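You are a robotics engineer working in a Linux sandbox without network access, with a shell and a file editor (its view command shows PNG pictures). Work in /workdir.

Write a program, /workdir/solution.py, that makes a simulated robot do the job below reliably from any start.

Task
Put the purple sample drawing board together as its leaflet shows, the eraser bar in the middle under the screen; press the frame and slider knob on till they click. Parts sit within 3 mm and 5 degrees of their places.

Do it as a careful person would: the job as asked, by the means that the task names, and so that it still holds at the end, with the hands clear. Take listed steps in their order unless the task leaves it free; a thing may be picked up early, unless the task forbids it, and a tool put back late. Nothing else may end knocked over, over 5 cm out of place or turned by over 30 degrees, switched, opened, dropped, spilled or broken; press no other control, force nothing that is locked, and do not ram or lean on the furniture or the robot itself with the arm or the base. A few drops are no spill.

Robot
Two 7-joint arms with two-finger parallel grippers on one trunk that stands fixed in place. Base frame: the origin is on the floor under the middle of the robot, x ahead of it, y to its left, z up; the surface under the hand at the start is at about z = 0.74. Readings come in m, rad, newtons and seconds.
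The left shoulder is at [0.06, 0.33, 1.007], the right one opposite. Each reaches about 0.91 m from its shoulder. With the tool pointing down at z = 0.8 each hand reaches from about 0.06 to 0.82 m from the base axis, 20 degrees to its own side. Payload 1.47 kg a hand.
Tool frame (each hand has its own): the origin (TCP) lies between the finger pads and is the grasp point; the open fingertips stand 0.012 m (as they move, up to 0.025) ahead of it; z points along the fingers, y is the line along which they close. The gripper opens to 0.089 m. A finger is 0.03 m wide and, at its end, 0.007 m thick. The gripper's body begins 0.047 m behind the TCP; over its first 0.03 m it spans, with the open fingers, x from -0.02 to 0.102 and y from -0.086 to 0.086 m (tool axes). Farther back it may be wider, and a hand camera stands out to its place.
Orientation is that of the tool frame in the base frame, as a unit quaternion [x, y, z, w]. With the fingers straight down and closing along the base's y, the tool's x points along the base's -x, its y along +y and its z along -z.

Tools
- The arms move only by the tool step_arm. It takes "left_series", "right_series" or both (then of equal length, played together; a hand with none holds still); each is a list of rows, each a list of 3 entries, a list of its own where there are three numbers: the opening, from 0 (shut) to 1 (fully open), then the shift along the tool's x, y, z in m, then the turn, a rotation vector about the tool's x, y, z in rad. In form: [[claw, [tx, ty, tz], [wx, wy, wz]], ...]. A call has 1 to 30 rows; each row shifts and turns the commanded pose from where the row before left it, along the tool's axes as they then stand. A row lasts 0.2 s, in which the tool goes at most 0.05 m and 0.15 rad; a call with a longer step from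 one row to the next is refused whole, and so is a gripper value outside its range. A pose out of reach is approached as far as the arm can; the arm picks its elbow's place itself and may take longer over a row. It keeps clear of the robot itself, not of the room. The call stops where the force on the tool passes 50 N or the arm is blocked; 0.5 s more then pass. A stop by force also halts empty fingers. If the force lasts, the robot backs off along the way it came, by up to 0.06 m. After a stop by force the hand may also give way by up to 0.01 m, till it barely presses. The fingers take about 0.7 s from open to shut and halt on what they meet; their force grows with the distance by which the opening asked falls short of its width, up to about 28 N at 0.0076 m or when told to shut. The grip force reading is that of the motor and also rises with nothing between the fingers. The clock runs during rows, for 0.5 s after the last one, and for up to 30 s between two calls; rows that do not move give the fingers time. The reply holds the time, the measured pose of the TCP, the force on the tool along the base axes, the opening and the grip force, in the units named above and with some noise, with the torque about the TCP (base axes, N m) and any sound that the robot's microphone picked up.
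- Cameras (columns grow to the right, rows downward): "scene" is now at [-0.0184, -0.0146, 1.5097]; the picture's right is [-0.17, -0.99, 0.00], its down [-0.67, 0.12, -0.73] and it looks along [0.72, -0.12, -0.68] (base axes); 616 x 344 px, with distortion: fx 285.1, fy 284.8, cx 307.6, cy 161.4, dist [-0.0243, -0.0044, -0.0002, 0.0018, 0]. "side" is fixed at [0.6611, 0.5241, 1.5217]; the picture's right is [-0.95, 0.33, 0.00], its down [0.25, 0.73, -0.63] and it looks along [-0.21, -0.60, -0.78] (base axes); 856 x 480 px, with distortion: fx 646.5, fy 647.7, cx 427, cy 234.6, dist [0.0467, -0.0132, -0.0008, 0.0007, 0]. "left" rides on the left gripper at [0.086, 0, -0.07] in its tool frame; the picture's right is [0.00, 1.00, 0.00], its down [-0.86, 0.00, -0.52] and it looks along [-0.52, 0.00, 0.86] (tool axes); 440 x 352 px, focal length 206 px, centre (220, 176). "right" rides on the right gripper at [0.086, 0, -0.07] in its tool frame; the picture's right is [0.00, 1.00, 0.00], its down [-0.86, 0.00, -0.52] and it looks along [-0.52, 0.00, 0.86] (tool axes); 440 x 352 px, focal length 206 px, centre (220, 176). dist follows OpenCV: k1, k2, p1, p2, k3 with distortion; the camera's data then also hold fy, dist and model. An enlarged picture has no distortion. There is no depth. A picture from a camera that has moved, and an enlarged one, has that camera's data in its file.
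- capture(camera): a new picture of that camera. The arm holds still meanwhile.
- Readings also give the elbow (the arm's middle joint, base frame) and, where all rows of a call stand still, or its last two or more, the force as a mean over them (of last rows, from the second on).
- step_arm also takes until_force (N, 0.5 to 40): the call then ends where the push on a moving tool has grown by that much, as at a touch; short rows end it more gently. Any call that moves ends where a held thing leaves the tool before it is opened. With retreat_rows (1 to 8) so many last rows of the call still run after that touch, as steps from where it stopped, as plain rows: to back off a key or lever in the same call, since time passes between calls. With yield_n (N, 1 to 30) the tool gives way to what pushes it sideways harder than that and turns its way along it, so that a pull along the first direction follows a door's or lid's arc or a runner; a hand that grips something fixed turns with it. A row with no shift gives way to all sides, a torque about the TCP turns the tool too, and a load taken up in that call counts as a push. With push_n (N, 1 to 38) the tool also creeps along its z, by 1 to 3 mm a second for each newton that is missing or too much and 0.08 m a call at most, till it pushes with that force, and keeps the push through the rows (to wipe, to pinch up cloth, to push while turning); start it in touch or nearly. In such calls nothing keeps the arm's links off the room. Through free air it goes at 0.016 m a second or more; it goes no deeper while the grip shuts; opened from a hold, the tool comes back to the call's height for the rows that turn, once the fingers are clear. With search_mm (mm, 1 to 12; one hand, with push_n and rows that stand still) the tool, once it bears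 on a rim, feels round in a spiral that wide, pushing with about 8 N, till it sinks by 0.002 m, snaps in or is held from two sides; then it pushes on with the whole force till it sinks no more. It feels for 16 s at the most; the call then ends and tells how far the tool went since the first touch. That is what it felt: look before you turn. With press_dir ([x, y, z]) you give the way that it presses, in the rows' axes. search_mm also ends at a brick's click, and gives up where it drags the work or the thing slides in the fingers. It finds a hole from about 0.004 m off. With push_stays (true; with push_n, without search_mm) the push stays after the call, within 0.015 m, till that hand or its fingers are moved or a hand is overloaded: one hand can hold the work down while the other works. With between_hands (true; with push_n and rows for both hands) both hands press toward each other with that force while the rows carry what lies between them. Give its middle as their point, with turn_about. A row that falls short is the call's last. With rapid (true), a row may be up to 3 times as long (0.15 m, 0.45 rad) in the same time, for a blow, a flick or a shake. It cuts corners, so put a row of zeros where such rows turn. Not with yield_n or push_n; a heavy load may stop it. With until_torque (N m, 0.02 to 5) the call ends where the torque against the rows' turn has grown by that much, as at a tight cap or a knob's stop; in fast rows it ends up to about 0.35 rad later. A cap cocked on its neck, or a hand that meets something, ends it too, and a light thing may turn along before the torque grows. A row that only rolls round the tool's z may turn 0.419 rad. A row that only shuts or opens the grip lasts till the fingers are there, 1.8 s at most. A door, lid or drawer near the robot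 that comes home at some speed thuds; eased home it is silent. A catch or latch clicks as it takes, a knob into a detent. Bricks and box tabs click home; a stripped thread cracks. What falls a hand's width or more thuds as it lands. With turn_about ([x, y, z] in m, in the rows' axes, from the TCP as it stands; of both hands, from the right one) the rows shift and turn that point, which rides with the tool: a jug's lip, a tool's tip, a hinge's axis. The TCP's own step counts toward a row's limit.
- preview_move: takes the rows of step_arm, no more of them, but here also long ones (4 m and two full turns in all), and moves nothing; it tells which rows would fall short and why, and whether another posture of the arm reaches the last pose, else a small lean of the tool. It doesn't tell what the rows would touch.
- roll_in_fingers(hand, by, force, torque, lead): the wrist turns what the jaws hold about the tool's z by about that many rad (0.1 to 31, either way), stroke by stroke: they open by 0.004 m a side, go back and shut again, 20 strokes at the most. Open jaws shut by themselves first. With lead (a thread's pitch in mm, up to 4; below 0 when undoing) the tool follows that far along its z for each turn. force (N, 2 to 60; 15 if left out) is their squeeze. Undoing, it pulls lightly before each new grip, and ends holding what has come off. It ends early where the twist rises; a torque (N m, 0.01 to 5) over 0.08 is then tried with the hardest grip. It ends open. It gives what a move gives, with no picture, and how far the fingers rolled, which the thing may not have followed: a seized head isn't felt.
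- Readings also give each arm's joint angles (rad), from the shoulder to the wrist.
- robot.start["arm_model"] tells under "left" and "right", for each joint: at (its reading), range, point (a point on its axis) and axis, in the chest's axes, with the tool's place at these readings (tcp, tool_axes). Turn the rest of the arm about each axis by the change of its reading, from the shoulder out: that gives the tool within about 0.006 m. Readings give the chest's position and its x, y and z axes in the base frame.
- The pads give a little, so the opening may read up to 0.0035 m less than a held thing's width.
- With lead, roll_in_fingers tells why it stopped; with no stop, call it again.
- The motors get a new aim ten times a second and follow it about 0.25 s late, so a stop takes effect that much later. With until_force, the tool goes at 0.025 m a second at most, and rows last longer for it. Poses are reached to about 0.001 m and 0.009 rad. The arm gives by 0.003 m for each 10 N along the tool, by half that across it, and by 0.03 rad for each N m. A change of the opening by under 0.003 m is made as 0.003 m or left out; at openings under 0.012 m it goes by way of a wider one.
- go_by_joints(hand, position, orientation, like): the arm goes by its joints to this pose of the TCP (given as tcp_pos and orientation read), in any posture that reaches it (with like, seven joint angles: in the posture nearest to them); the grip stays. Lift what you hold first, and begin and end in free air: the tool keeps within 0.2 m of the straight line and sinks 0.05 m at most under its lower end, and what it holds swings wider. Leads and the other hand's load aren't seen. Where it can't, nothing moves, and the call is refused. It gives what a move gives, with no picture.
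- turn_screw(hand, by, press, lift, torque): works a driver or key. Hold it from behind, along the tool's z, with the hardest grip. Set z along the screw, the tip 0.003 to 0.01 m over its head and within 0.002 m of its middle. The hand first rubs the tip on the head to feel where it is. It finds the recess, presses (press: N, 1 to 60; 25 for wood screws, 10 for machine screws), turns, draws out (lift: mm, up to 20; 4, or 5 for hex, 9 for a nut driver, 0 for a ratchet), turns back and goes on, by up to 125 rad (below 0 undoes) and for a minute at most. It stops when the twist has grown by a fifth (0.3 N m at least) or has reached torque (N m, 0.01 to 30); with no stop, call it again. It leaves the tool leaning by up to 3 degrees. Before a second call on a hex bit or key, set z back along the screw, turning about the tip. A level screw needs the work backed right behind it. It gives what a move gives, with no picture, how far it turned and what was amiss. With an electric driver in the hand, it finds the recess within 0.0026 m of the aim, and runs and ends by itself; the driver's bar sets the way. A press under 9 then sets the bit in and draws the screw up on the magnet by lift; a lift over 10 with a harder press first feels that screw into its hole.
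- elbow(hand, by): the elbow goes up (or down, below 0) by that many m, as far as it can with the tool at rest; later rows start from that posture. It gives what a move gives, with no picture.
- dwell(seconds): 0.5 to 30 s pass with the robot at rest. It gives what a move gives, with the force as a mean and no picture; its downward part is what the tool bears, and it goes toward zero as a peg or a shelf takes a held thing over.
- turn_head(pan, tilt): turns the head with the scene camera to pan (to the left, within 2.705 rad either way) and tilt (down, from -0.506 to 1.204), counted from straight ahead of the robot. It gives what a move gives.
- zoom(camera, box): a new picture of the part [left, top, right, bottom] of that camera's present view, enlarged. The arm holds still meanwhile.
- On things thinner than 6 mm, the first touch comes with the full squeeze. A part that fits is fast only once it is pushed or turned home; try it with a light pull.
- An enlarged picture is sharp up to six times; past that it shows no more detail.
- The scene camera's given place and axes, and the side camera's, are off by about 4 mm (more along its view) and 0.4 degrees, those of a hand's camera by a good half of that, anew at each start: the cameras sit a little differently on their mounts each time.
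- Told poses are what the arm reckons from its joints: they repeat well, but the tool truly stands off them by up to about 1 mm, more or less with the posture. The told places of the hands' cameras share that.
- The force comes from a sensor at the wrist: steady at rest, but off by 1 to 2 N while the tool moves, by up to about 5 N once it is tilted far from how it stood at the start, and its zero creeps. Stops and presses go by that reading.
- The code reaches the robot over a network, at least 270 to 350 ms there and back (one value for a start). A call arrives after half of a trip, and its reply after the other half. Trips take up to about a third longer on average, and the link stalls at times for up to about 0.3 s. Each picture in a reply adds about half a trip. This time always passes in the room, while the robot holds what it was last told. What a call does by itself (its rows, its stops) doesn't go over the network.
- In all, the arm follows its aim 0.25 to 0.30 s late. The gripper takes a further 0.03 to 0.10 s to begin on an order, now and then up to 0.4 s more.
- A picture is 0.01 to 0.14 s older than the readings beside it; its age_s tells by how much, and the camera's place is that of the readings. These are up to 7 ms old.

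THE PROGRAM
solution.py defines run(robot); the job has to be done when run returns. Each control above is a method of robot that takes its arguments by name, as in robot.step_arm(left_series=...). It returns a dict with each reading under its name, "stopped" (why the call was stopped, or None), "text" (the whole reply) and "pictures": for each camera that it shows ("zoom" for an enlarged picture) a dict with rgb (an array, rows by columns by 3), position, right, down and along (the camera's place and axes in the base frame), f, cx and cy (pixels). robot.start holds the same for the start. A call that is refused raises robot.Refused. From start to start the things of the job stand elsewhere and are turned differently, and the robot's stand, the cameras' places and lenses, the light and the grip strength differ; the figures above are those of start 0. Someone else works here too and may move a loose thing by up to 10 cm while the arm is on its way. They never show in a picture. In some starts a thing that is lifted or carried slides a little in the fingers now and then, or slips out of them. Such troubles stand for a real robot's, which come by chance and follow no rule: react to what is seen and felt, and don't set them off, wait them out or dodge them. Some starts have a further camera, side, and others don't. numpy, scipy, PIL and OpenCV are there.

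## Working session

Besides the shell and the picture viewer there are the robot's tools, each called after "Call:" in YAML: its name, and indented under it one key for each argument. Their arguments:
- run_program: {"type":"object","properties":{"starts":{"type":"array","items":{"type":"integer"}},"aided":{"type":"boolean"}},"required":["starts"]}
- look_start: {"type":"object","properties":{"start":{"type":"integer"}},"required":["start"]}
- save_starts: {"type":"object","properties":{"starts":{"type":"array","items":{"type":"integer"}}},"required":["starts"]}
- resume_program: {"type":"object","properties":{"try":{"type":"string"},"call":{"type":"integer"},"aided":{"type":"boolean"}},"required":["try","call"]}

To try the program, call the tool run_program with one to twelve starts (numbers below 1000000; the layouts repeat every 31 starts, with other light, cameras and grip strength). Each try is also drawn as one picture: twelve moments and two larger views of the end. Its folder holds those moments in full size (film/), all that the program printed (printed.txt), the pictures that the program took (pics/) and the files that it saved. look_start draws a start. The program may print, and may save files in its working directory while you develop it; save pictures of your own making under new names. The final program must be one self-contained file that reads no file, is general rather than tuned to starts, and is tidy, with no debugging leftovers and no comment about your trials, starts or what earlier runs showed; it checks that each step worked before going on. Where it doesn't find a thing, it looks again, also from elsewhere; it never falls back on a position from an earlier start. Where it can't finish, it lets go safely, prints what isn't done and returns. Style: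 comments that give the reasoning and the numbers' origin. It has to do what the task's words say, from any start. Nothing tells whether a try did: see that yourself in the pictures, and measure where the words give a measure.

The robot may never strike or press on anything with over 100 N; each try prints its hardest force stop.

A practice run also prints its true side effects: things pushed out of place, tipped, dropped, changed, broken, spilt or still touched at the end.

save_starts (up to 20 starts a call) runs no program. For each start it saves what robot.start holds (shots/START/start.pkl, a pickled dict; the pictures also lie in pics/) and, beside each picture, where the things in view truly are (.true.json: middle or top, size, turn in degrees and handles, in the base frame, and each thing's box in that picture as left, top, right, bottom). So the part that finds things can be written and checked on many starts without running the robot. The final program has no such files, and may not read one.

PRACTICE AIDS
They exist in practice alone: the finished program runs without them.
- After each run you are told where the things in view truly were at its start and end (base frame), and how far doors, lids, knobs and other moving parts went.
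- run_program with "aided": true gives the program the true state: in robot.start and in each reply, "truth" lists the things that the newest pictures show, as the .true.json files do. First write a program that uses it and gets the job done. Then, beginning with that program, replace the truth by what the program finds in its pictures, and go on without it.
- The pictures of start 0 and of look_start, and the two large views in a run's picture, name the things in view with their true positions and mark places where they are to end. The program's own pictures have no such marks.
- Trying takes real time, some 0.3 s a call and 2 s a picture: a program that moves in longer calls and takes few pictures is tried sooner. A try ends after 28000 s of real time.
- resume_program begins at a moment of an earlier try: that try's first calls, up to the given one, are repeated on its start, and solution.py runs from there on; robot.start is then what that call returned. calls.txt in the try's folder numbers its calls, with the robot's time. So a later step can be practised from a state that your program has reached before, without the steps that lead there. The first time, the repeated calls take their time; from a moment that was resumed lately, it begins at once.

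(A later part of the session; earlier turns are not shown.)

```bash
cd /workdir && grep -v "settle\|fit.*case\|sighted" runs/033_start49/log.txt | sed 's/\[\([0-9.]* *\)\{8,\}\]/[..]/' | cut -c1-220 | sed -n 3,70p
```

```text
[..] install eraser bar t=100
[..] locate left eraser bar t=100
[..]     fit 23 eraser bar [0.2  0.22 0.28 0.25 0.35 0.38 0.3  0.33 0.34 0.25 0.38 0.31 0.31 0.35 0.33 0.9  0.84 0.91 0.83 0.67] 686 d [ 14.81  10.56 -17.56   2.94   2.58   1.66] z 22.1 tilt 175.1
[..]     fit 23 eraser bar [0.9 0.9] 1050 d [-0.07  0.11 -0.46 -0.62 -3.09 -0.2 ] z 21.6 tilt 176.7
[..] aside 433.64 above 19.09
[..]   plan left hold 0 pitch 0 roll 0 cost 15.9 staged True tilt after 124
[..] grasp eraser bar  t=122
[..]     fit 33 eraser bar [0.74] 386 d [-0.17  0.16  0.26  0.    0.06  0.25] z 21.9 tilt 176.7
[..]     l {'until_force': 4} F [-0.1, -0.3, 0.1] gap 0.0148 z 0.7844 
[..] set_down left  t=140
[..] contorted [-0.347, 1.274, 1.21, 2.576, 0.34, -1.136, -1.306]
[..]     l {'until_force': 4} F [-0.1, -0.3, 0.6] gap 0.0059 z 0.785 
[..] locate left eraser bar t=164
[..] contorted [0.106, 0.96, 1.316, 1.737, 2.026, -1.147, -1.679]
[..] TROUBLE locate it can't be made out clearly
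[..]     fit 62 eraser bar [0.76 0.76 0.18 0.18 0.22 0.18 0.2  0.17 0.37 0.37 0.57 0.29 0.36 0.52] 579 d [ 0.85 -1.28 -2.   -4.31 -4.63  0.54] z 13.2 tilt 117.6
[..] recover t=184
[..] survey t=184
[..] install eraser bar t=193
[..] locate left eraser bar t=193
[..] TROUBLE locate it is not where it seemed to be
[..]     fit 78 eraser bar [0.08 0.19] 494 d [ 6.29  1.34  0.26 -0.35 -0.19  1.18] z 16.2 tilt 0.3
[..] recover t=217
[..] survey t=217
[..] install eraser bar t=223
[..] locate right eraser bar t=223
[..] measure_case right t=223
[..] TROUBLE locate it is not where it seemed to be
[..]     fit 102 eraser bar [0.37 0.37 0.21 0.31 0.2  0.23 0.22 0.27 0.51 0.46 0.58 0.44 0.33 0.41] 406 d [ 11.78  -1.72 -18.78 -12.53   1.91  -6.23] z 2.8 tilt 59.4
[..] recover t=260
[..] survey t=260
[..] install eraser bar t=267
[..] search eraser bar t=267
[..]     fit 117 eraser bar [0. 0.] 89 d [0. 0. 0. 0. 0. 0.] z 46.8 tilt 112.0
[..]     fit 120 eraser bar [0.4  0.43 0.31 0.34 0.44 0.68] 66 d [ 6.61 17.84 24.26 94.38 64.44 12.47] z 24.3 tilt 113.9
[..] locate left eraser bar t=290
[..]     fit 123 eraser bar [0.43 0.44 0.21 0.21 0.2  0.21 0.41 0.19 0.36 0.48 0.27 0.61 0.32 0.31] 461 d [ -1.25  -8.84   9.56 -29.2   -6.09   2.68] z 33.8 tilt 88.4
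[..]     fit 123 eraser bar [0.45 0.43] 727 d [-0.38  0.39 -2.92 -0.24 -0.62  0.04] z 30.9 tilt 87.8
[..] aside 270.87 above 46.38
[..]   plan none
[..] grasp eraser bar  t=307
[..] TROUBLE grasp no grip reaches it
[..] recover t=307
[..] survey t=307
[..] recover t=317
[..] mounts [array([ 2.1 ,  0.48, -4.43,  1.6 ,  1.12,  0.49]), array([ 1.6 , -0.46, -0.55,  2.35,  1.96,  0.44])]
```

```bash
cd /workdir && wc -l src/*.py && cat src/a_geom.py src/b_parts.py
```

```text
   85 src/a_geom.py
  148 src/b_parts.py
   88 src/c_vision.py
  230 src/d_fit.py
  278 src/e_arm.py
  170 src/f_table.py
  221 src/g_plan.py
  570 src/h_job.py
   88 src/z_dev.py
 1878 total
"""Puts the sample drawing board together in the order of its leaflet.

The head camera finds the things by colour and shape. A hand camera then measures each part by
fitting a model's edges to its pictures: on the table, in the fingers over its place, and once
more when it sits. A step that goes wrong is begun again from a new survey of the table.
"""

import collections
import itertools

import cv2
import numpy as np
from scipy.spatial import ConvexHull
from scipy.spatial.transform import Rotation

MM = 1e-3
DEG = np.pi / 180
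UP = np.array([0.0, 0.0, 1.0])
TABLE = 0.74  # height of the table top, from the robot's description


class Trouble(Exception):
    """Something was not as expected, so the step has to be begun again."""


# ---------------------------------------------------------------------------------------------
# Poses (4 x 4 matrices)
# ---------------------------------------------------------------------------------------------

def turn(vector):
    return cv2.Rodrigues(np.asarray(vector, float))[0]


def turn_vector(R):
    return Rotation.from_matrix(R[:3, :3]).as_rotvec()


def pose(position=(0, 0, 0), R=None, yaw=0.0):
    T = np.eye(4)
    T[:3, :3] = turn(UP * yaw) if R is None else R
    T[:3, 3] = position
    return T


def inverse(T):
    return pose(-T[:3, :3].T @ T[:3, 3], T[:3, :3].T)


def carry(T, points):
    return np.asarray(points, float) @ T[:3, :3].T + T[:3, 3]


def shifted(T, shift):
    return pose(T[:3, 3] + shift, T[:3, :3])


def nudged(T, step):
    """T shifted by step[:3] and turned by step[3:] about its own origin, both in the outer axes."""
    return pose(T[:3, 3] + step[:3], turn(step[3:]) @ T[:3, :3])


def offset(T, reference):
    """The step that nudges reference into T."""
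    return np.r_[T[:3, 3] - reference[:3, 3], turn_vector(T[:3, :3] @ reference[:3, :3].T)]


def yaw_of(T):
    return np.arctan2(T[..., 1, 0], T[..., 0, 0])


def tilt_of(T):
    return np.arccos(np.clip(T[2, 2], -1, 1))


def wrap(angle):
    return (angle + np.pi) % (2 * np.pi) - np.pi


def length(vectors):
    return np.linalg.norm(vectors, axis=-1)


def spread(across, up, tilt, yaw):
    """How unsure a pose is: one standard deviation in mm and degrees, as a step for nudged."""
    return np.array([across * MM, across * MM, up * MM, tilt * DEG, tilt * DEG, yaw * DEG])


# ---------------------------------------------------------------------------------------------
# The things. All figures are in mm and were measured in close-up pictures from several sides.
# ---------------------------------------------------------------------------------------------

def rectangle(x0, x1, y0, y1):
    return np.array([(x0, y0), (x1, y0), (x1, y1), (x0, y1)], float)


def circle(radius, centre=(0, 0), corners=32, phase=0.0):
    a = phase + np.arange(corners) * 2 * np.pi / corners
    return np.column_stack([np.cos(a), np.sin(a)]) * radius + centre


def triangle(inradius, centre=(0, 0)):
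    return circle(2 * inradius, centre, 3, np.pi / 2)


def at_height(outline, z):
    return np.column_stack([outline, np.full(len(outline), z)])


def prism(outline, z0, z1):
    return np.vstack([at_height(outline, z0), at_height(outline, z1)])


def lathe(profile, centre=(0, 0)):
    return np.vstack([at_height(circle(r, centre), z) for r, z in profile])


def rounded(radius, z0, z1, fillet):
    """The profile of a cylinder whose upper edge is rounded."""
    return [(radius, z0)] + [(radius - fillet * (1 - np.cos(a)), z1 - fillet * (1 - np.sin(a)))
                             for a in np.linspace(0, np.pi / 2, 5)]


def loop(outline, z):
    points = at_height(outline, z)
    return np.stack([points, np.roll(points, -1, 0)], 1)


def faces_of(solid):
    """Rows (n, d) of a convex solid: inside it n . p + d < 0 for all of them."""
    return np.unique(ConvexHull(solid).equations.round(7), axis=0)


class Part:
    """A thing as a few convex solids, with what the cameras need to know about it.

    tinted: the solids that show its colour. posts: others whose rim can be seen. marks: sharp or
    printed edges on its top. turns: how many turns about z leave it looking the same. underside:
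    the same thing as it looks when it has fallen over, if that is in another colour.
    """

    def __init__(self, name, colour, solids, tinted=None, posts=(), marks=(), turns=1, underside=None):
        self.name, self.colour, self.turns = name, colour, turns
        self.looks = [self, underside] if underside else [self]
        self.solids = [s * MM for s in solids]
        self.tinted = [s * MM for s in tinted or solids]
        self.posts = [s * MM for s in posts]
        self.marks = np.concatenate([np.zeros((0, 2, 3)), *marks]) * MM
        self.faces = [faces_of(s) for s in self.solids]
        self.patch, self.corners = np.vstack(self.tinted), np.vstack(self.solids)
        low, high = self.corners.min(0), self.corners.max(0)
        self.hull_points = np.vstack([self.corners, *(np.linspace(s, s.mean(0), 4).reshape(-1, 3) for s in self.solids)])
        self.middle = (low + high) / 2
        self.radius = length(self.corners - self.middle).max()

    def look_at(self, T):
        return self.looks[-1] if tilt_of(T) > 60 * DEG else self

    def twins(self, T):
        return np.array([T @ pose(yaw=2 * np.pi * k / self.turns) for k in range(self.turns)])

    def resting(self, T, height):
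        return shifted(T, UP * (height - carry(T, self.corners)[:, 2].min()))


ROUND = 24  # turns of a round thing: every 15 degrees is as good as any angle

# The case: x runs from the stamps' pockets to the stylus slot, y toward the TRY ME sticker.
CASE_TOP = 20
CASE_RIM = np.array([(121.3, 5.8), (116.7, 38.4), (115, 44.6), (112.1, 50.8), (108.4, 56.2),
                     (99.5, 65.1), (95.3, 69.1), (91.4, 71), (87.6, 71.9)])
CASE_RIM = np.vstack([CASE_RIM * signs for signs in ((1, 1), (-1, 1), (1, -1), (-1, -1))])
CASE_BODY = np.vstack([prism(CASE_RIM, 0, 17.9), at_height(CASE_RIM * (0.995, 0.991), 19.4),
                       at_height(CASE_RIM * (0.983, 0.971), CASE_TOP)])
OPENING = np.array([(52.9, -57.9), (52.9, -21.4), (59.4, -21.4), (59.4, 37.4), (14.9, 37.4),
                    (14.9, 52.9)])
OPENING = np.vstack([OPENING, OPENING[::-1] * (-1, 1)])
POCKETS = [triangle(8.9, (-96, 33)), rectangle(-107.4, -84.6, -12.4, 10.4),
           circle(12.4, (-96, -36)), rectangle(89.1, 102.9, -48.9, 46.9)]
PEG_HOLES = [circle(4.75, (x, y), 8, np.pi / 8) for x in (-67, 67) for y in (-30, 46)]
HOLLOWS = ([(OPENING, 12), (rectangle(-14.9, 14.9, 30, 52.9), 9.2),
            (rectangle(-52.9, 52.9, -57.9, 31.9), 5.2)] + [*zip(POCKETS, (13, 13, 13, 14.5))])
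CASE = Part("case", "purple", [CASE_BODY],
            marks=[loop(o, CASE_TOP) for o in [OPENING] + POCKETS + PEG_HOLES]
            + [loop(rectangle(-20.1, 20.1, 56.9, 68.1), 20.2)])

STRIPE = rectangle(-3.85, 3.85, -18.85, 34.95)
ERASER_TOP = np.array([(12.9, -44.5), (12.9, -39), (6, -39), (6, 39), (12.9, 39), (12.9, 44.5)])
ERASER_TOP = np.vstack([ERASER_TOP, ERASER_TOP[::-1] * (-1, 1)])
ERASER_PEG = [lathe([(5.3, 5.6), (5.3, 16)], (0, -39)),
              lathe([(3.5, 16), (3.5, 23), (2.5, 24)], (0, -39))]
ERASER_PLAN = [rectangle(-6, 6, -44.5, 44.5), rectangle(-12.9, 12.9, 39, 44.5), rectangle(-12.9, 12.9, -44.5, -39)]
ERASER_BODY = [prism(outline, 0, 5.6) for outline in ERASER_PLAN] + ERASER_PEG
FALLEN_ERASER = Part("eraser bar", "white", ERASER_BODY, [at_height(outline, 0) for outline in ERASER_PLAN], ERASER_BODY)
FALLEN_ERASER.patch = FALLEN_ERASER.corners  # it is white all over, but its shaded sides may look dark
ERASER = Part("eraser bar", "black", ERASER_BODY, [at_height(STRIPE, 5.7)], ERASER_PEG,
              [loop(ERASER_TOP, 5.6)], underside=FALLEN_ERASER)

FACE = rectangle(-56.68, 56.68, -26.63, 26.63)
SCREEN = Part("screen", "white", [prism(rectangle(-59, 59, -29, 29), 0, 7)],
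              [at_height(FACE, 7.3)], marks=[loop(rectangle(-59, 59, -29, 29), 7)], turns=2)


def stamp(name, colour, shape, turns):
    """A black printing face, a coloured base and a round handle."""
    coloured = [prism(shape, 1.8, 9), lathe(rounded(6.2, 9, 22, 1.3))]
    return Part(name, colour, [prism(shape, 0, 9), coloured[1]], coloured,
                marks=[loop(shape, 9)], turns=turns)


STAMPS = [stamp("triangle stamp", "blue", triangle(7.45), 3),
          stamp("square stamp", "yellow", rectangle(-10, 10, -10, 10), 4),
          stamp("round stamp", "red", circle(11), ROUND)]

FRAME_WALL = np.vstack([lathe(rounded(7, 8, 16, 1.8), (x, 40)) for x in (-69, 69)]
                       + [prism(rectangle(-76, 76, 25, 40), 8, 14.2),
                          at_height(rectangle(-74.2, 74.2, 25, 40), 16)])
FRAME_END = np.vstack([prism(rectangle(55, 76, -30, 30), 8, 14.2),
                       at_height(rectangle(55, 74.2, -30, 30), 16)])
FRAME_PLATE = [s * (k, k, 1) for s in (FRAME_WALL, FRAME_END) for k in (1, -1)]
FRAME = Part("frame", "green",
             FRAME_PLATE + [lathe([(3.5, 0), (3.5, 8)], (x, y)) for x in (-67, 67) for y in (-38, 38)],
             FRAME_PLATE, marks=[loop(rectangle(-55, 55, -25, 25), 16)], turns=2)

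KNOB = Part("knob", "orange",
            [lathe([(9.8, 0), (10.55, 0.8), (10.55, 10.8), (10.27, 12.45), (9.42, 13.9), (8.68, 14.6),
                    (7.5, 14.8)])],
            marks=[loop(circle(7.48), 14.8), loop(circle(6.95), 14.6)], turns=ROUND)

# The stylus lies along x with its origin on its axis and its tip at -x.
STYLUS = Part("stylus", "pink",
              [lathe([(4.5, 46), (5.5, 45), (5.5, -31.6), (2, -43), (1, -46)])[:, [2, 0, 1]]])

PARTS = [ERASER, SCREEN, *STAMPS, FRAME, KNOB, STYLUS]  # in the leaflet's order
```

```bash
cd /workdir && cat src/c_vision.py src/d_fit.py
```

```text
# ---------------------------------------------------------------------------------------------
# Pictures
# ---------------------------------------------------------------------------------------------

# Hue (degrees), saturation and brightness, once the picture is divided by the table's grey.
# Each range lies round the colour as measured and ends short of its neighbour's.
COLOURS = {"red": ((-12, 9), (0.4, 1), (0.3, 9)), "orange": ((11, 27), (0.58, 1), (0.45, 9)),
           "yellow": ((37, 60), (0.5, 1), (0.4, 9)), "green": ((66, 115), (0.35, 1), (0.3, 9)),
           "blue": ((205, 238), (0.33, 1), (0.3, 9)), "purple": ((250, 288), (0.27, 1), (0.1, 9)),
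           "pink": ((315, 345), (0.42, 1), (0.3, 9)), "wood": ((17, 42), (0.17, 0.58), (0.3, 9)),
           "black": ((0, 360), (0, 0.45), (0, 0.52)), "white": ((0, 360), (0, 0.2), (1.2, 9))}


def lights(colour):
    """Black and white are told by brightness alone, of which an arm's shadow takes up to a third."""
    return (1, 0.85, 0.7) if colour in ("black", "white") else (1,)


def disc(radius):
    return cv2.getStructuringElement(cv2.MORPH_ELLIPSE, (2 * int(radius) + 1,) * 2)


def grown(image, radius):
    return cv2.dilate(image.view(np.uint8) if image.dtype == bool else image, disc(radius))


class View:
    """An undistorted picture, divided by the table's grey, and the camera's pose."""

    def __init__(self, rgb, camera, f, centre):
        self.rgb, self.camera, self.f, self.centre = rgb, camera, f, centre
        self.size = np.array(rgb.shape[1::-1])
        self.hsv = cv2.cvtColor(rgb, cv2.COLOR_RGB2HSV)
        self.sway = 0.25 * MM  # by this much a hand camera's told place errs from posture to posture
        self.in_front = []  # (pose, faces) of solids that may hide something, such as fingers
        self.untinted = 0.1  # the worth of an outline at which the part's colour does not end

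    @staticmethod
    def of(picture, grey=1.0, mount=np.eye(4)):
        axes = np.column_stack([picture[k] for k in ("right", "down", "along")])
        camera = pose(picture["position"], Rotation.from_matrix(axes).as_matrix()) @ mount
        rgb = cv2.GaussianBlur((picture["rgb"] / grey).astype(np.float32), (0, 0), 0.7)
        return View(rgb, camera, picture["f"], np.array([picture["cx"], picture["cy"]]) - 0.5)

    def project(self, points, camera=None):
        p = carry(inverse(self.camera if camera is None else camera), points)
        return self.centre + self.f * p[..., :2] / np.maximum(p[..., 2:], MM)

    def ray(self, uv):
        return self.camera[:3, :3] @ np.r_[(uv - self.centre) / self.f, 1]

    def on_level(self, uv, z):
        ray = self.ray(uv)
        return self.camera[:3, 3] + ray * (z - self.camera[2, 3]) / ray[2]

    def pixels(self, size, point):
        """How many pixels something of this size spans at that point."""
        return self.f * size / length(point - self.camera[:3, 3])

    def shows(self, uv, margin=0):
        return ((uv >= margin) & (uv <= self.size - 1 - margin)).all(-1)

    def mask(self, colour, light=1.0):
        (h0, h1), (s0, s1), (v0, v1) = COLOURS[colour]
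        h, s, v = cv2.split(self.hsv)
        return ((h - h0) % 360 <= h1 - h0) & (s >= s0) & (s <= s1) & (v >= v0 * light) & (v <= v1 * light)

    def tint(self, colour):
        """A picture that falls by 1 or more where the colour ends."""
        h, s, v = cv2.split(self.hsv)
        if colour in ("white", "black"):
            return v * (4 if colour == "white" else -2)
        h0, h1 = COLOURS[colour][0]  # sides seen at a glancing angle keep their hue but look pale
        return np.clip(s / 0.3, 0, 1) * ((h - h0 + 4) % 360 <= h1 - h0 + 8)

    def cover(self, solids, T=np.eye(4)):
        mask = np.zeros(self.rgb.shape[:2], np.uint8)
        for solid in solids:
            uv = np.clip(self.project(carry(T, solid)), -2e4, 2e4)
            cv2.fillConvexPoly(mask, cv2.convexHull(np.round(uv * 16).astype(np.int32)), 1, shift=4)
        return mask.view(bool)


def sample(image, uv):
    uv = uv.astype(np.float32)
    return cv2.remap(image, uv[..., 0], uv[..., 1], cv2.INTER_LINEAR, borderMode=cv2.BORDER_REPLICATE)


# ---------------------------------------------------------------------------------------------
# Finding a part roughly, by the shape of its colour
# ---------------------------------------------------------------------------------------------

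def blobs(view, colour, light):
    """The convex outlines of all spots of one colour. Specks are dropped, thin gaps closed."""
    mask = cv2.morphologyEx(view.mask(colour, light).view(np.uint8), cv2.MORPH_OPEN, np.ones((2, 2)))
    mask = cv2.morphologyEx(mask, cv2.MORPH_CLOSE, disc(1))
    contours = cv2.findContours(mask, cv2.RETR_LIST, cv2.CHAIN_APPROX_SIMPLE)[0]
    # Outer contours run the other way round than those of holes. They pass through the middles
    # of the rim's pixels, and the even-sized opening moves the spot by one pixel.
    pixel = rectangle(-1.5, -0.5, -1.5, -0.5)
    return [cv2.convexHull((c + pixel).reshape(-1, 2).astype(np.float32))[:, 0]
            for c in contours if cv2.contourArea(c, oriented=True) < -15]


def centroid(polygon):
    m = cv2.moments(polygon)
    return np.array([m["m10"], m["m01"]]) / m["m00"] if m["m00"] else polygon.mean(0)


def overlap(a, b):
    return cv2.intersectConvexConvex(a, b)[0]


def plausible(view, part, spot, point, light):
    """Whether the spot is about as large as the part would look at that point."""
    area = cv2.contourArea(spot)
    shape = view.project(carry(pose(point), part.patch)).astype(np.float32)
    if not 0.35 < area / cv2.contourArea(cv2.convexHull(shape)) < 2:
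        return False
    if part is not ERASER:
        return True
    around = np.zeros(view.rgb.shape[:2], np.uint8)  # shadows are black too, but lie on nothing white
    cv2.fillConvexPoly(around, np.int32(2 * spot - centroid(spot)), 1)
    return np.sum(view.mask("white", max(light, 0.85)) & around.view(bool)) > 0.15 * area


def blob_near(view, part, point, light=1):
    """The spot of the part's colour that best agrees with its lying at about this point."""
    around = circle(view.pixels(part.radius + 18 * MM, point), view.project(point)).astype(np.float32)
    spots = [spot for spot in blobs(view, part.colour, light)
             if overlap(spot, around) > 0.4 * cv2.contourArea(spot) and plausible(view, part, spot, point, light)]
    return max(spots, key=lambda spot: overlap(spot, around), default=None)


LEANING, FALLEN = (14,), (35, 65, 90, 112, 167, 180)  # tilts that are tried, in degrees


def attitudes(part, tilts):
    """Turns of the part, 15 degrees apart about its own z, for each tilt in eight directions."""
    if np.ptp(part.patch[:, 2]) == 0:  # a flat patch can't be seen from behind
        tilts = [tilt for tilt in tilts if tilt < 90]
    leans = [turn(np.array([np.cos(a), np.sin(a), 0]) * tilt * DEG)
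             for tilt in tilts for a in np.arange(8 if tilt % 180 else 1) * np.pi / 4]
    return [lean @ turn(UP * spin * DEG) for lean in leans for spin in range(0, 360 // part.turns, 15)]


def match_shape(part, views, spots, turns, floor):
    """Ranks the turns by how well the part's patch then covers one spot in each view.

    Returns (intersection over union, pose). Where the views leave the height open, the part is
    taken to rest at the height floor.
    """
    middles = [centroid(s) for s in spots]
    areas = [cv2.contourArea(s) for s in spots]
    start = views[0].on_level(middles[0], floor + part.middle[2])
    ranked = []
    for R in turns:
        T = part.resting(pose(start - R @ part.patch.mean(0), R), floor)
        weight, pull, agreement = 0.002 * np.outer(UP, UP), np.zeros(3), []
        for view, spot, middle, area in zip(views, spots, middles, areas):
            shape = cv2.convexHull(view.project(carry(T, part.patch)).astype(np.float32))[:, 0]
            error = middle - centroid(shape)
            common = overlap((shape + error).astype(np.float32), spot)
            agreement.append(common / (area + cv2.contourArea(shape) - common))
            ray = view.ray(middle)
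            across = np.eye(3) - np.outer(ray, ray) / (ray @ ray)
            depth = (start - view.camera[:3, 3]) @ view.camera[:3, 2]
            weight = weight + across
            pull += across @ view.camera[:3, :2] @ error * depth / view.f
        ranked.append((np.mean(agreement), shifted(T, np.linalg.solve(weight, pull))))
    return sorted(ranked, key=lambda r: -r[0])


# ---------------------------------------------------------------------------------------------
# Measuring a part exactly, by its edges
# ---------------------------------------------------------------------------------------------

FAINTEST_EDGE = 0.025  # change of colour per pixel, in table greys: about three times the grain
MOUNT_SPREAD = np.array([2.5 * MM, 2.5 * MM, 4 * MM] + [0.25 * DEG] * 3)  # from the robot's description


def behind(points, eye, T, faces, margin):
    """Which points a convex solid, at pose T and thicker by margin, hides from the eye."""
    local = inverse(T)
    start = carry(local, points) @ faces[:, :3].T + faces[:, 3] - margin
    change = carry(local, eye) @ faces[:, :3].T + faces[:, 3] - margin - start
    crossing = -start / np.where(np.abs(change) < 1e-12, 1e-12, change)
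    enters = np.where(change < 0, crossing, 0).max(1, initial=0)
    leaves = np.where(change >= 0, crossing, 1).min(1, initial=1)
    return enters < leaves


def rim(solid, T, view, camera):
    """The edges of a convex solid that bound it in the picture, as pairs of corners."""
    uv = view.project(carry(T, solid), camera).astype(np.float32)
    corners = solid[cv2.convexHull(uv, returnPoints=False)[:, 0]]
    return np.stack([corners, np.roll(corners, -1, 0)], 1)


def edge_points(part, T, view, camera, relief):
    """Points along the edges that the camera sees.

    Returns them in space and in the picture, their normals, and which bound the part's colour.
    """
    groups = [part.tinted, part.posts]
    pieces = [[rim(solid, T, view, camera) for solid in group] for group in groups] + [[part.marks]]
    kinds = np.concatenate([np.full(len(p), kind) for kind, group in enumerate(pieces) for p in group])
    ends = carry(T, np.concatenate(sum(pieces, [])))
    run = np.diff(view.project(ends, camera), axis=1)[:, 0]
    lengths = np.maximum(length(run), 1e-9)
    total = np.cumsum(lengths)
    along = np.arange(0, total[-1], max(4, total[-1] / 1200))
    k = np.searchsorted(total, along)
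    points = ends[k, 1] + ((total[k] - along) / lengths[k])[:, None] * (ends[k, 0] - ends[k, 1])
    uv = view.project(points, camera)
    normals = run[k][:, ::-1] * (1, -1) / lengths[k, None]

    seen = view.shows(uv, 5)
    # A solid's rim is no edge where the next solid of its group goes on beyond it.
    column, row = np.clip(np.round(uv + 2.5 * normals).astype(int), 0, view.size - 1).T
    for kind, group in enumerate(groups):
        seen &= ~((kinds[k] == kind) & view.cover(group, view.camera @ inverse(camera) @ T)[row, column])
    if part is CASE:  # its sides draw in toward the foot, so only their upper edge is sure
        seen &= points[:, 2] > TABLE + 17 * MM
    eye = camera[:3, 3]
    for solid_pose, faces, margin in ([(T, faces, -0.3 * MM) for faces in part.faces]
                                      + [(*solid, 1.5 * MM) for solid in view.in_front]):
        seen[seen] = ~behind(points[seen], eye, solid_pose, faces, margin)
    if relief is not None:
        seen &= ~relief.hides(points, eye)
    return points[seen], uv[seen], normals[seen], kinds[k][seen] == 0


def nearest_edges(view, uv, normals, radius, tint, tinted):
    """How far along each normal the likeliest edge lies, and whether there is one.

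    Where tinted, an edge at which the part's tint ends is preferred to shading and shadows.
    """
    steps = np.arange(-radius - 3, radius + 3.01, 0.5)
    places = uv[:, None] + steps[:, None] * normals[:, None]
    sideways = (normals[:, ::-1] * (1.5, -1.5))[:, None]
    profile = sum(sample(view.rgb, places + k * sideways) for k in (-1, 0, 1)) / 3
    slope = length(profile[:, 2:] - profile[:, :-2])
    inside = sample(tint, places)
    ends = np.clip(inside[:, :-10] - inside[:, 10:], 0, 1)
    before, here, after = slope[:, 3:-5], slope[:, 4:-4], slope[:, 5:-3]
    worth = np.where(tinted[:, None], np.maximum(ends, view.untinted), 1)
    strength = worth * here * ((here >= before) & (here > after))
    steps = steps[5:-5]
    # The square root keeps a strong neighbour from outdoing a fainter edge at the right place.
    best = np.arange(len(uv)), np.argmax(np.sqrt(strength) * np.exp(-(steps / radius) ** 2), 1)
    a, b, c = before[best], here[best], after[best]
    return steps[best[1]] + 0.25 * (a - c) / np.minimum(a - 2 * b + c, -1e-9), strength[best] > FAINTEST_EDGE


def shows_stripe(view, T):
    """Whether the middle of the eraser bar is far darker than its ends: then it is not on its back."""
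    points = at_height([(0, -42), (0, 42), (0, -8), (0, 8)], 2.8) * MM
    values = sample(view.hsv[..., 2], view.project(carry(T, points))[None])[0]
    return values[2:].max() < 0.55 * values[:2].max()


class Fit:
    """Moves a part's model from the pose guess until its edges lie on those in the views.

    unsure: the guess's standard deviations along axes. reach: how far off an edge may begin.
    With calibrate, the camera's seat on the hand is fitted too. The result is the pose T, the
    corrections mount and sways (one for each view), and score: the share of the count visible
    edge points that found an edge.
    """

    def __init__(self, part, guess, views, unsure, reach, relief=None, axes=np.eye(3), calibrate=False):
        part = part.look_at(guess)
        scale = np.r_[unsure, MOUNT_SPREAD * calibrate, np.repeat([view.sway for view in views], 3) * (len(views) > 1)]
        tints = [view.tint(part.colour) for view in views]
        widest = max(view.pixels(reach, guess[:3, 3]) for view in views)
        radii = np.geomspace(max(widest, 2.5), 2.5, 2 + int(np.log(max(widest / 2.5, 1)) / np.log(1.6)))
        state = np.zeros(len(scale))
        self.T, self.mount, self.sways = guess, np.eye(4), np.zeros((len(views), 3))
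        for radius in [*radii, 2.5]:
            rows, self.count = [np.zeros((0, len(scale) + 2))], 0
            for i, view in enumerate(views):
                camera = shifted(view.camera @ self.mount, self.sways[i])
                points, uv, normals, tinted = edge_points(part, self.T, view, camera, relief)
                self.count += len(points)
                if not len(points):
                    continue
                error, found = nearest_edges(view, uv, normals, radius, tints[i], tinted)
                # How far each point moves along its normal when it moves in space.
                p = carry(inverse(camera), points)
                g = np.column_stack([normals, -(normals * p[:, :2]).sum(1) / p[:, 2]]) * view.f / p[:, 2:]
                outer = g @ camera[:3, :3].T
                slope = np.zeros((len(points), len(scale)))
                slope[:, :12] = np.hstack([outer @ axes, np.cross(points - self.T[:3, 3], outer) @ axes,
                                           -g, -np.cross(p, g)])
                slope[:, 12 + 3 * i:15 + 3 * i] = -outer
                # In a wide search only the edges of the colour can't be taken for one another.
                trust = np.where(tinted | (part is CASE), 1, (2.5 / radius) ** 2)
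                rows.append(np.column_stack([error, trust, slope * scale])[found])
            rows = np.vstack(rows)
            error, trust, J = rows[:, 0], rows[:, 1], rows[:, 2:]

            # Least squares in which far edges count ever less. Neighbouring points err alike, so
            # each is trusted to 1.5 px only, and less while the search is still wide.
            step = np.zeros(len(scale))
            for tolerance in np.array([3, 3, 2, 1.5, 1, 1, 1, 1]) * max(radius / 5, 0.6):
                weight = trust / ((1 + ((error - J @ step) / tolerance) ** 2) * max(1.5, 0.4 * radius)) ** 2
                step = np.linalg.solve(J.T @ (J * weight[:, None]) + np.eye(len(scale)),
                                       J.T @ (weight * error) - state)
            state += step
            change = state * scale
            self.T = nudged(guess, np.r_[axes @ change[:3], axes @ change[3:6]])
            self.mount, self.sways = nudged(np.eye(4), change[6:12]), change[12:].reshape(-1, 3)
            self.score = np.sum(np.abs(error - J @ step) < 1.1) / max(self.count, 1)
        if part is FALLEN_ERASER and all(shows_stripe(view, self.T) for view in views):
            self.score /= 2
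```

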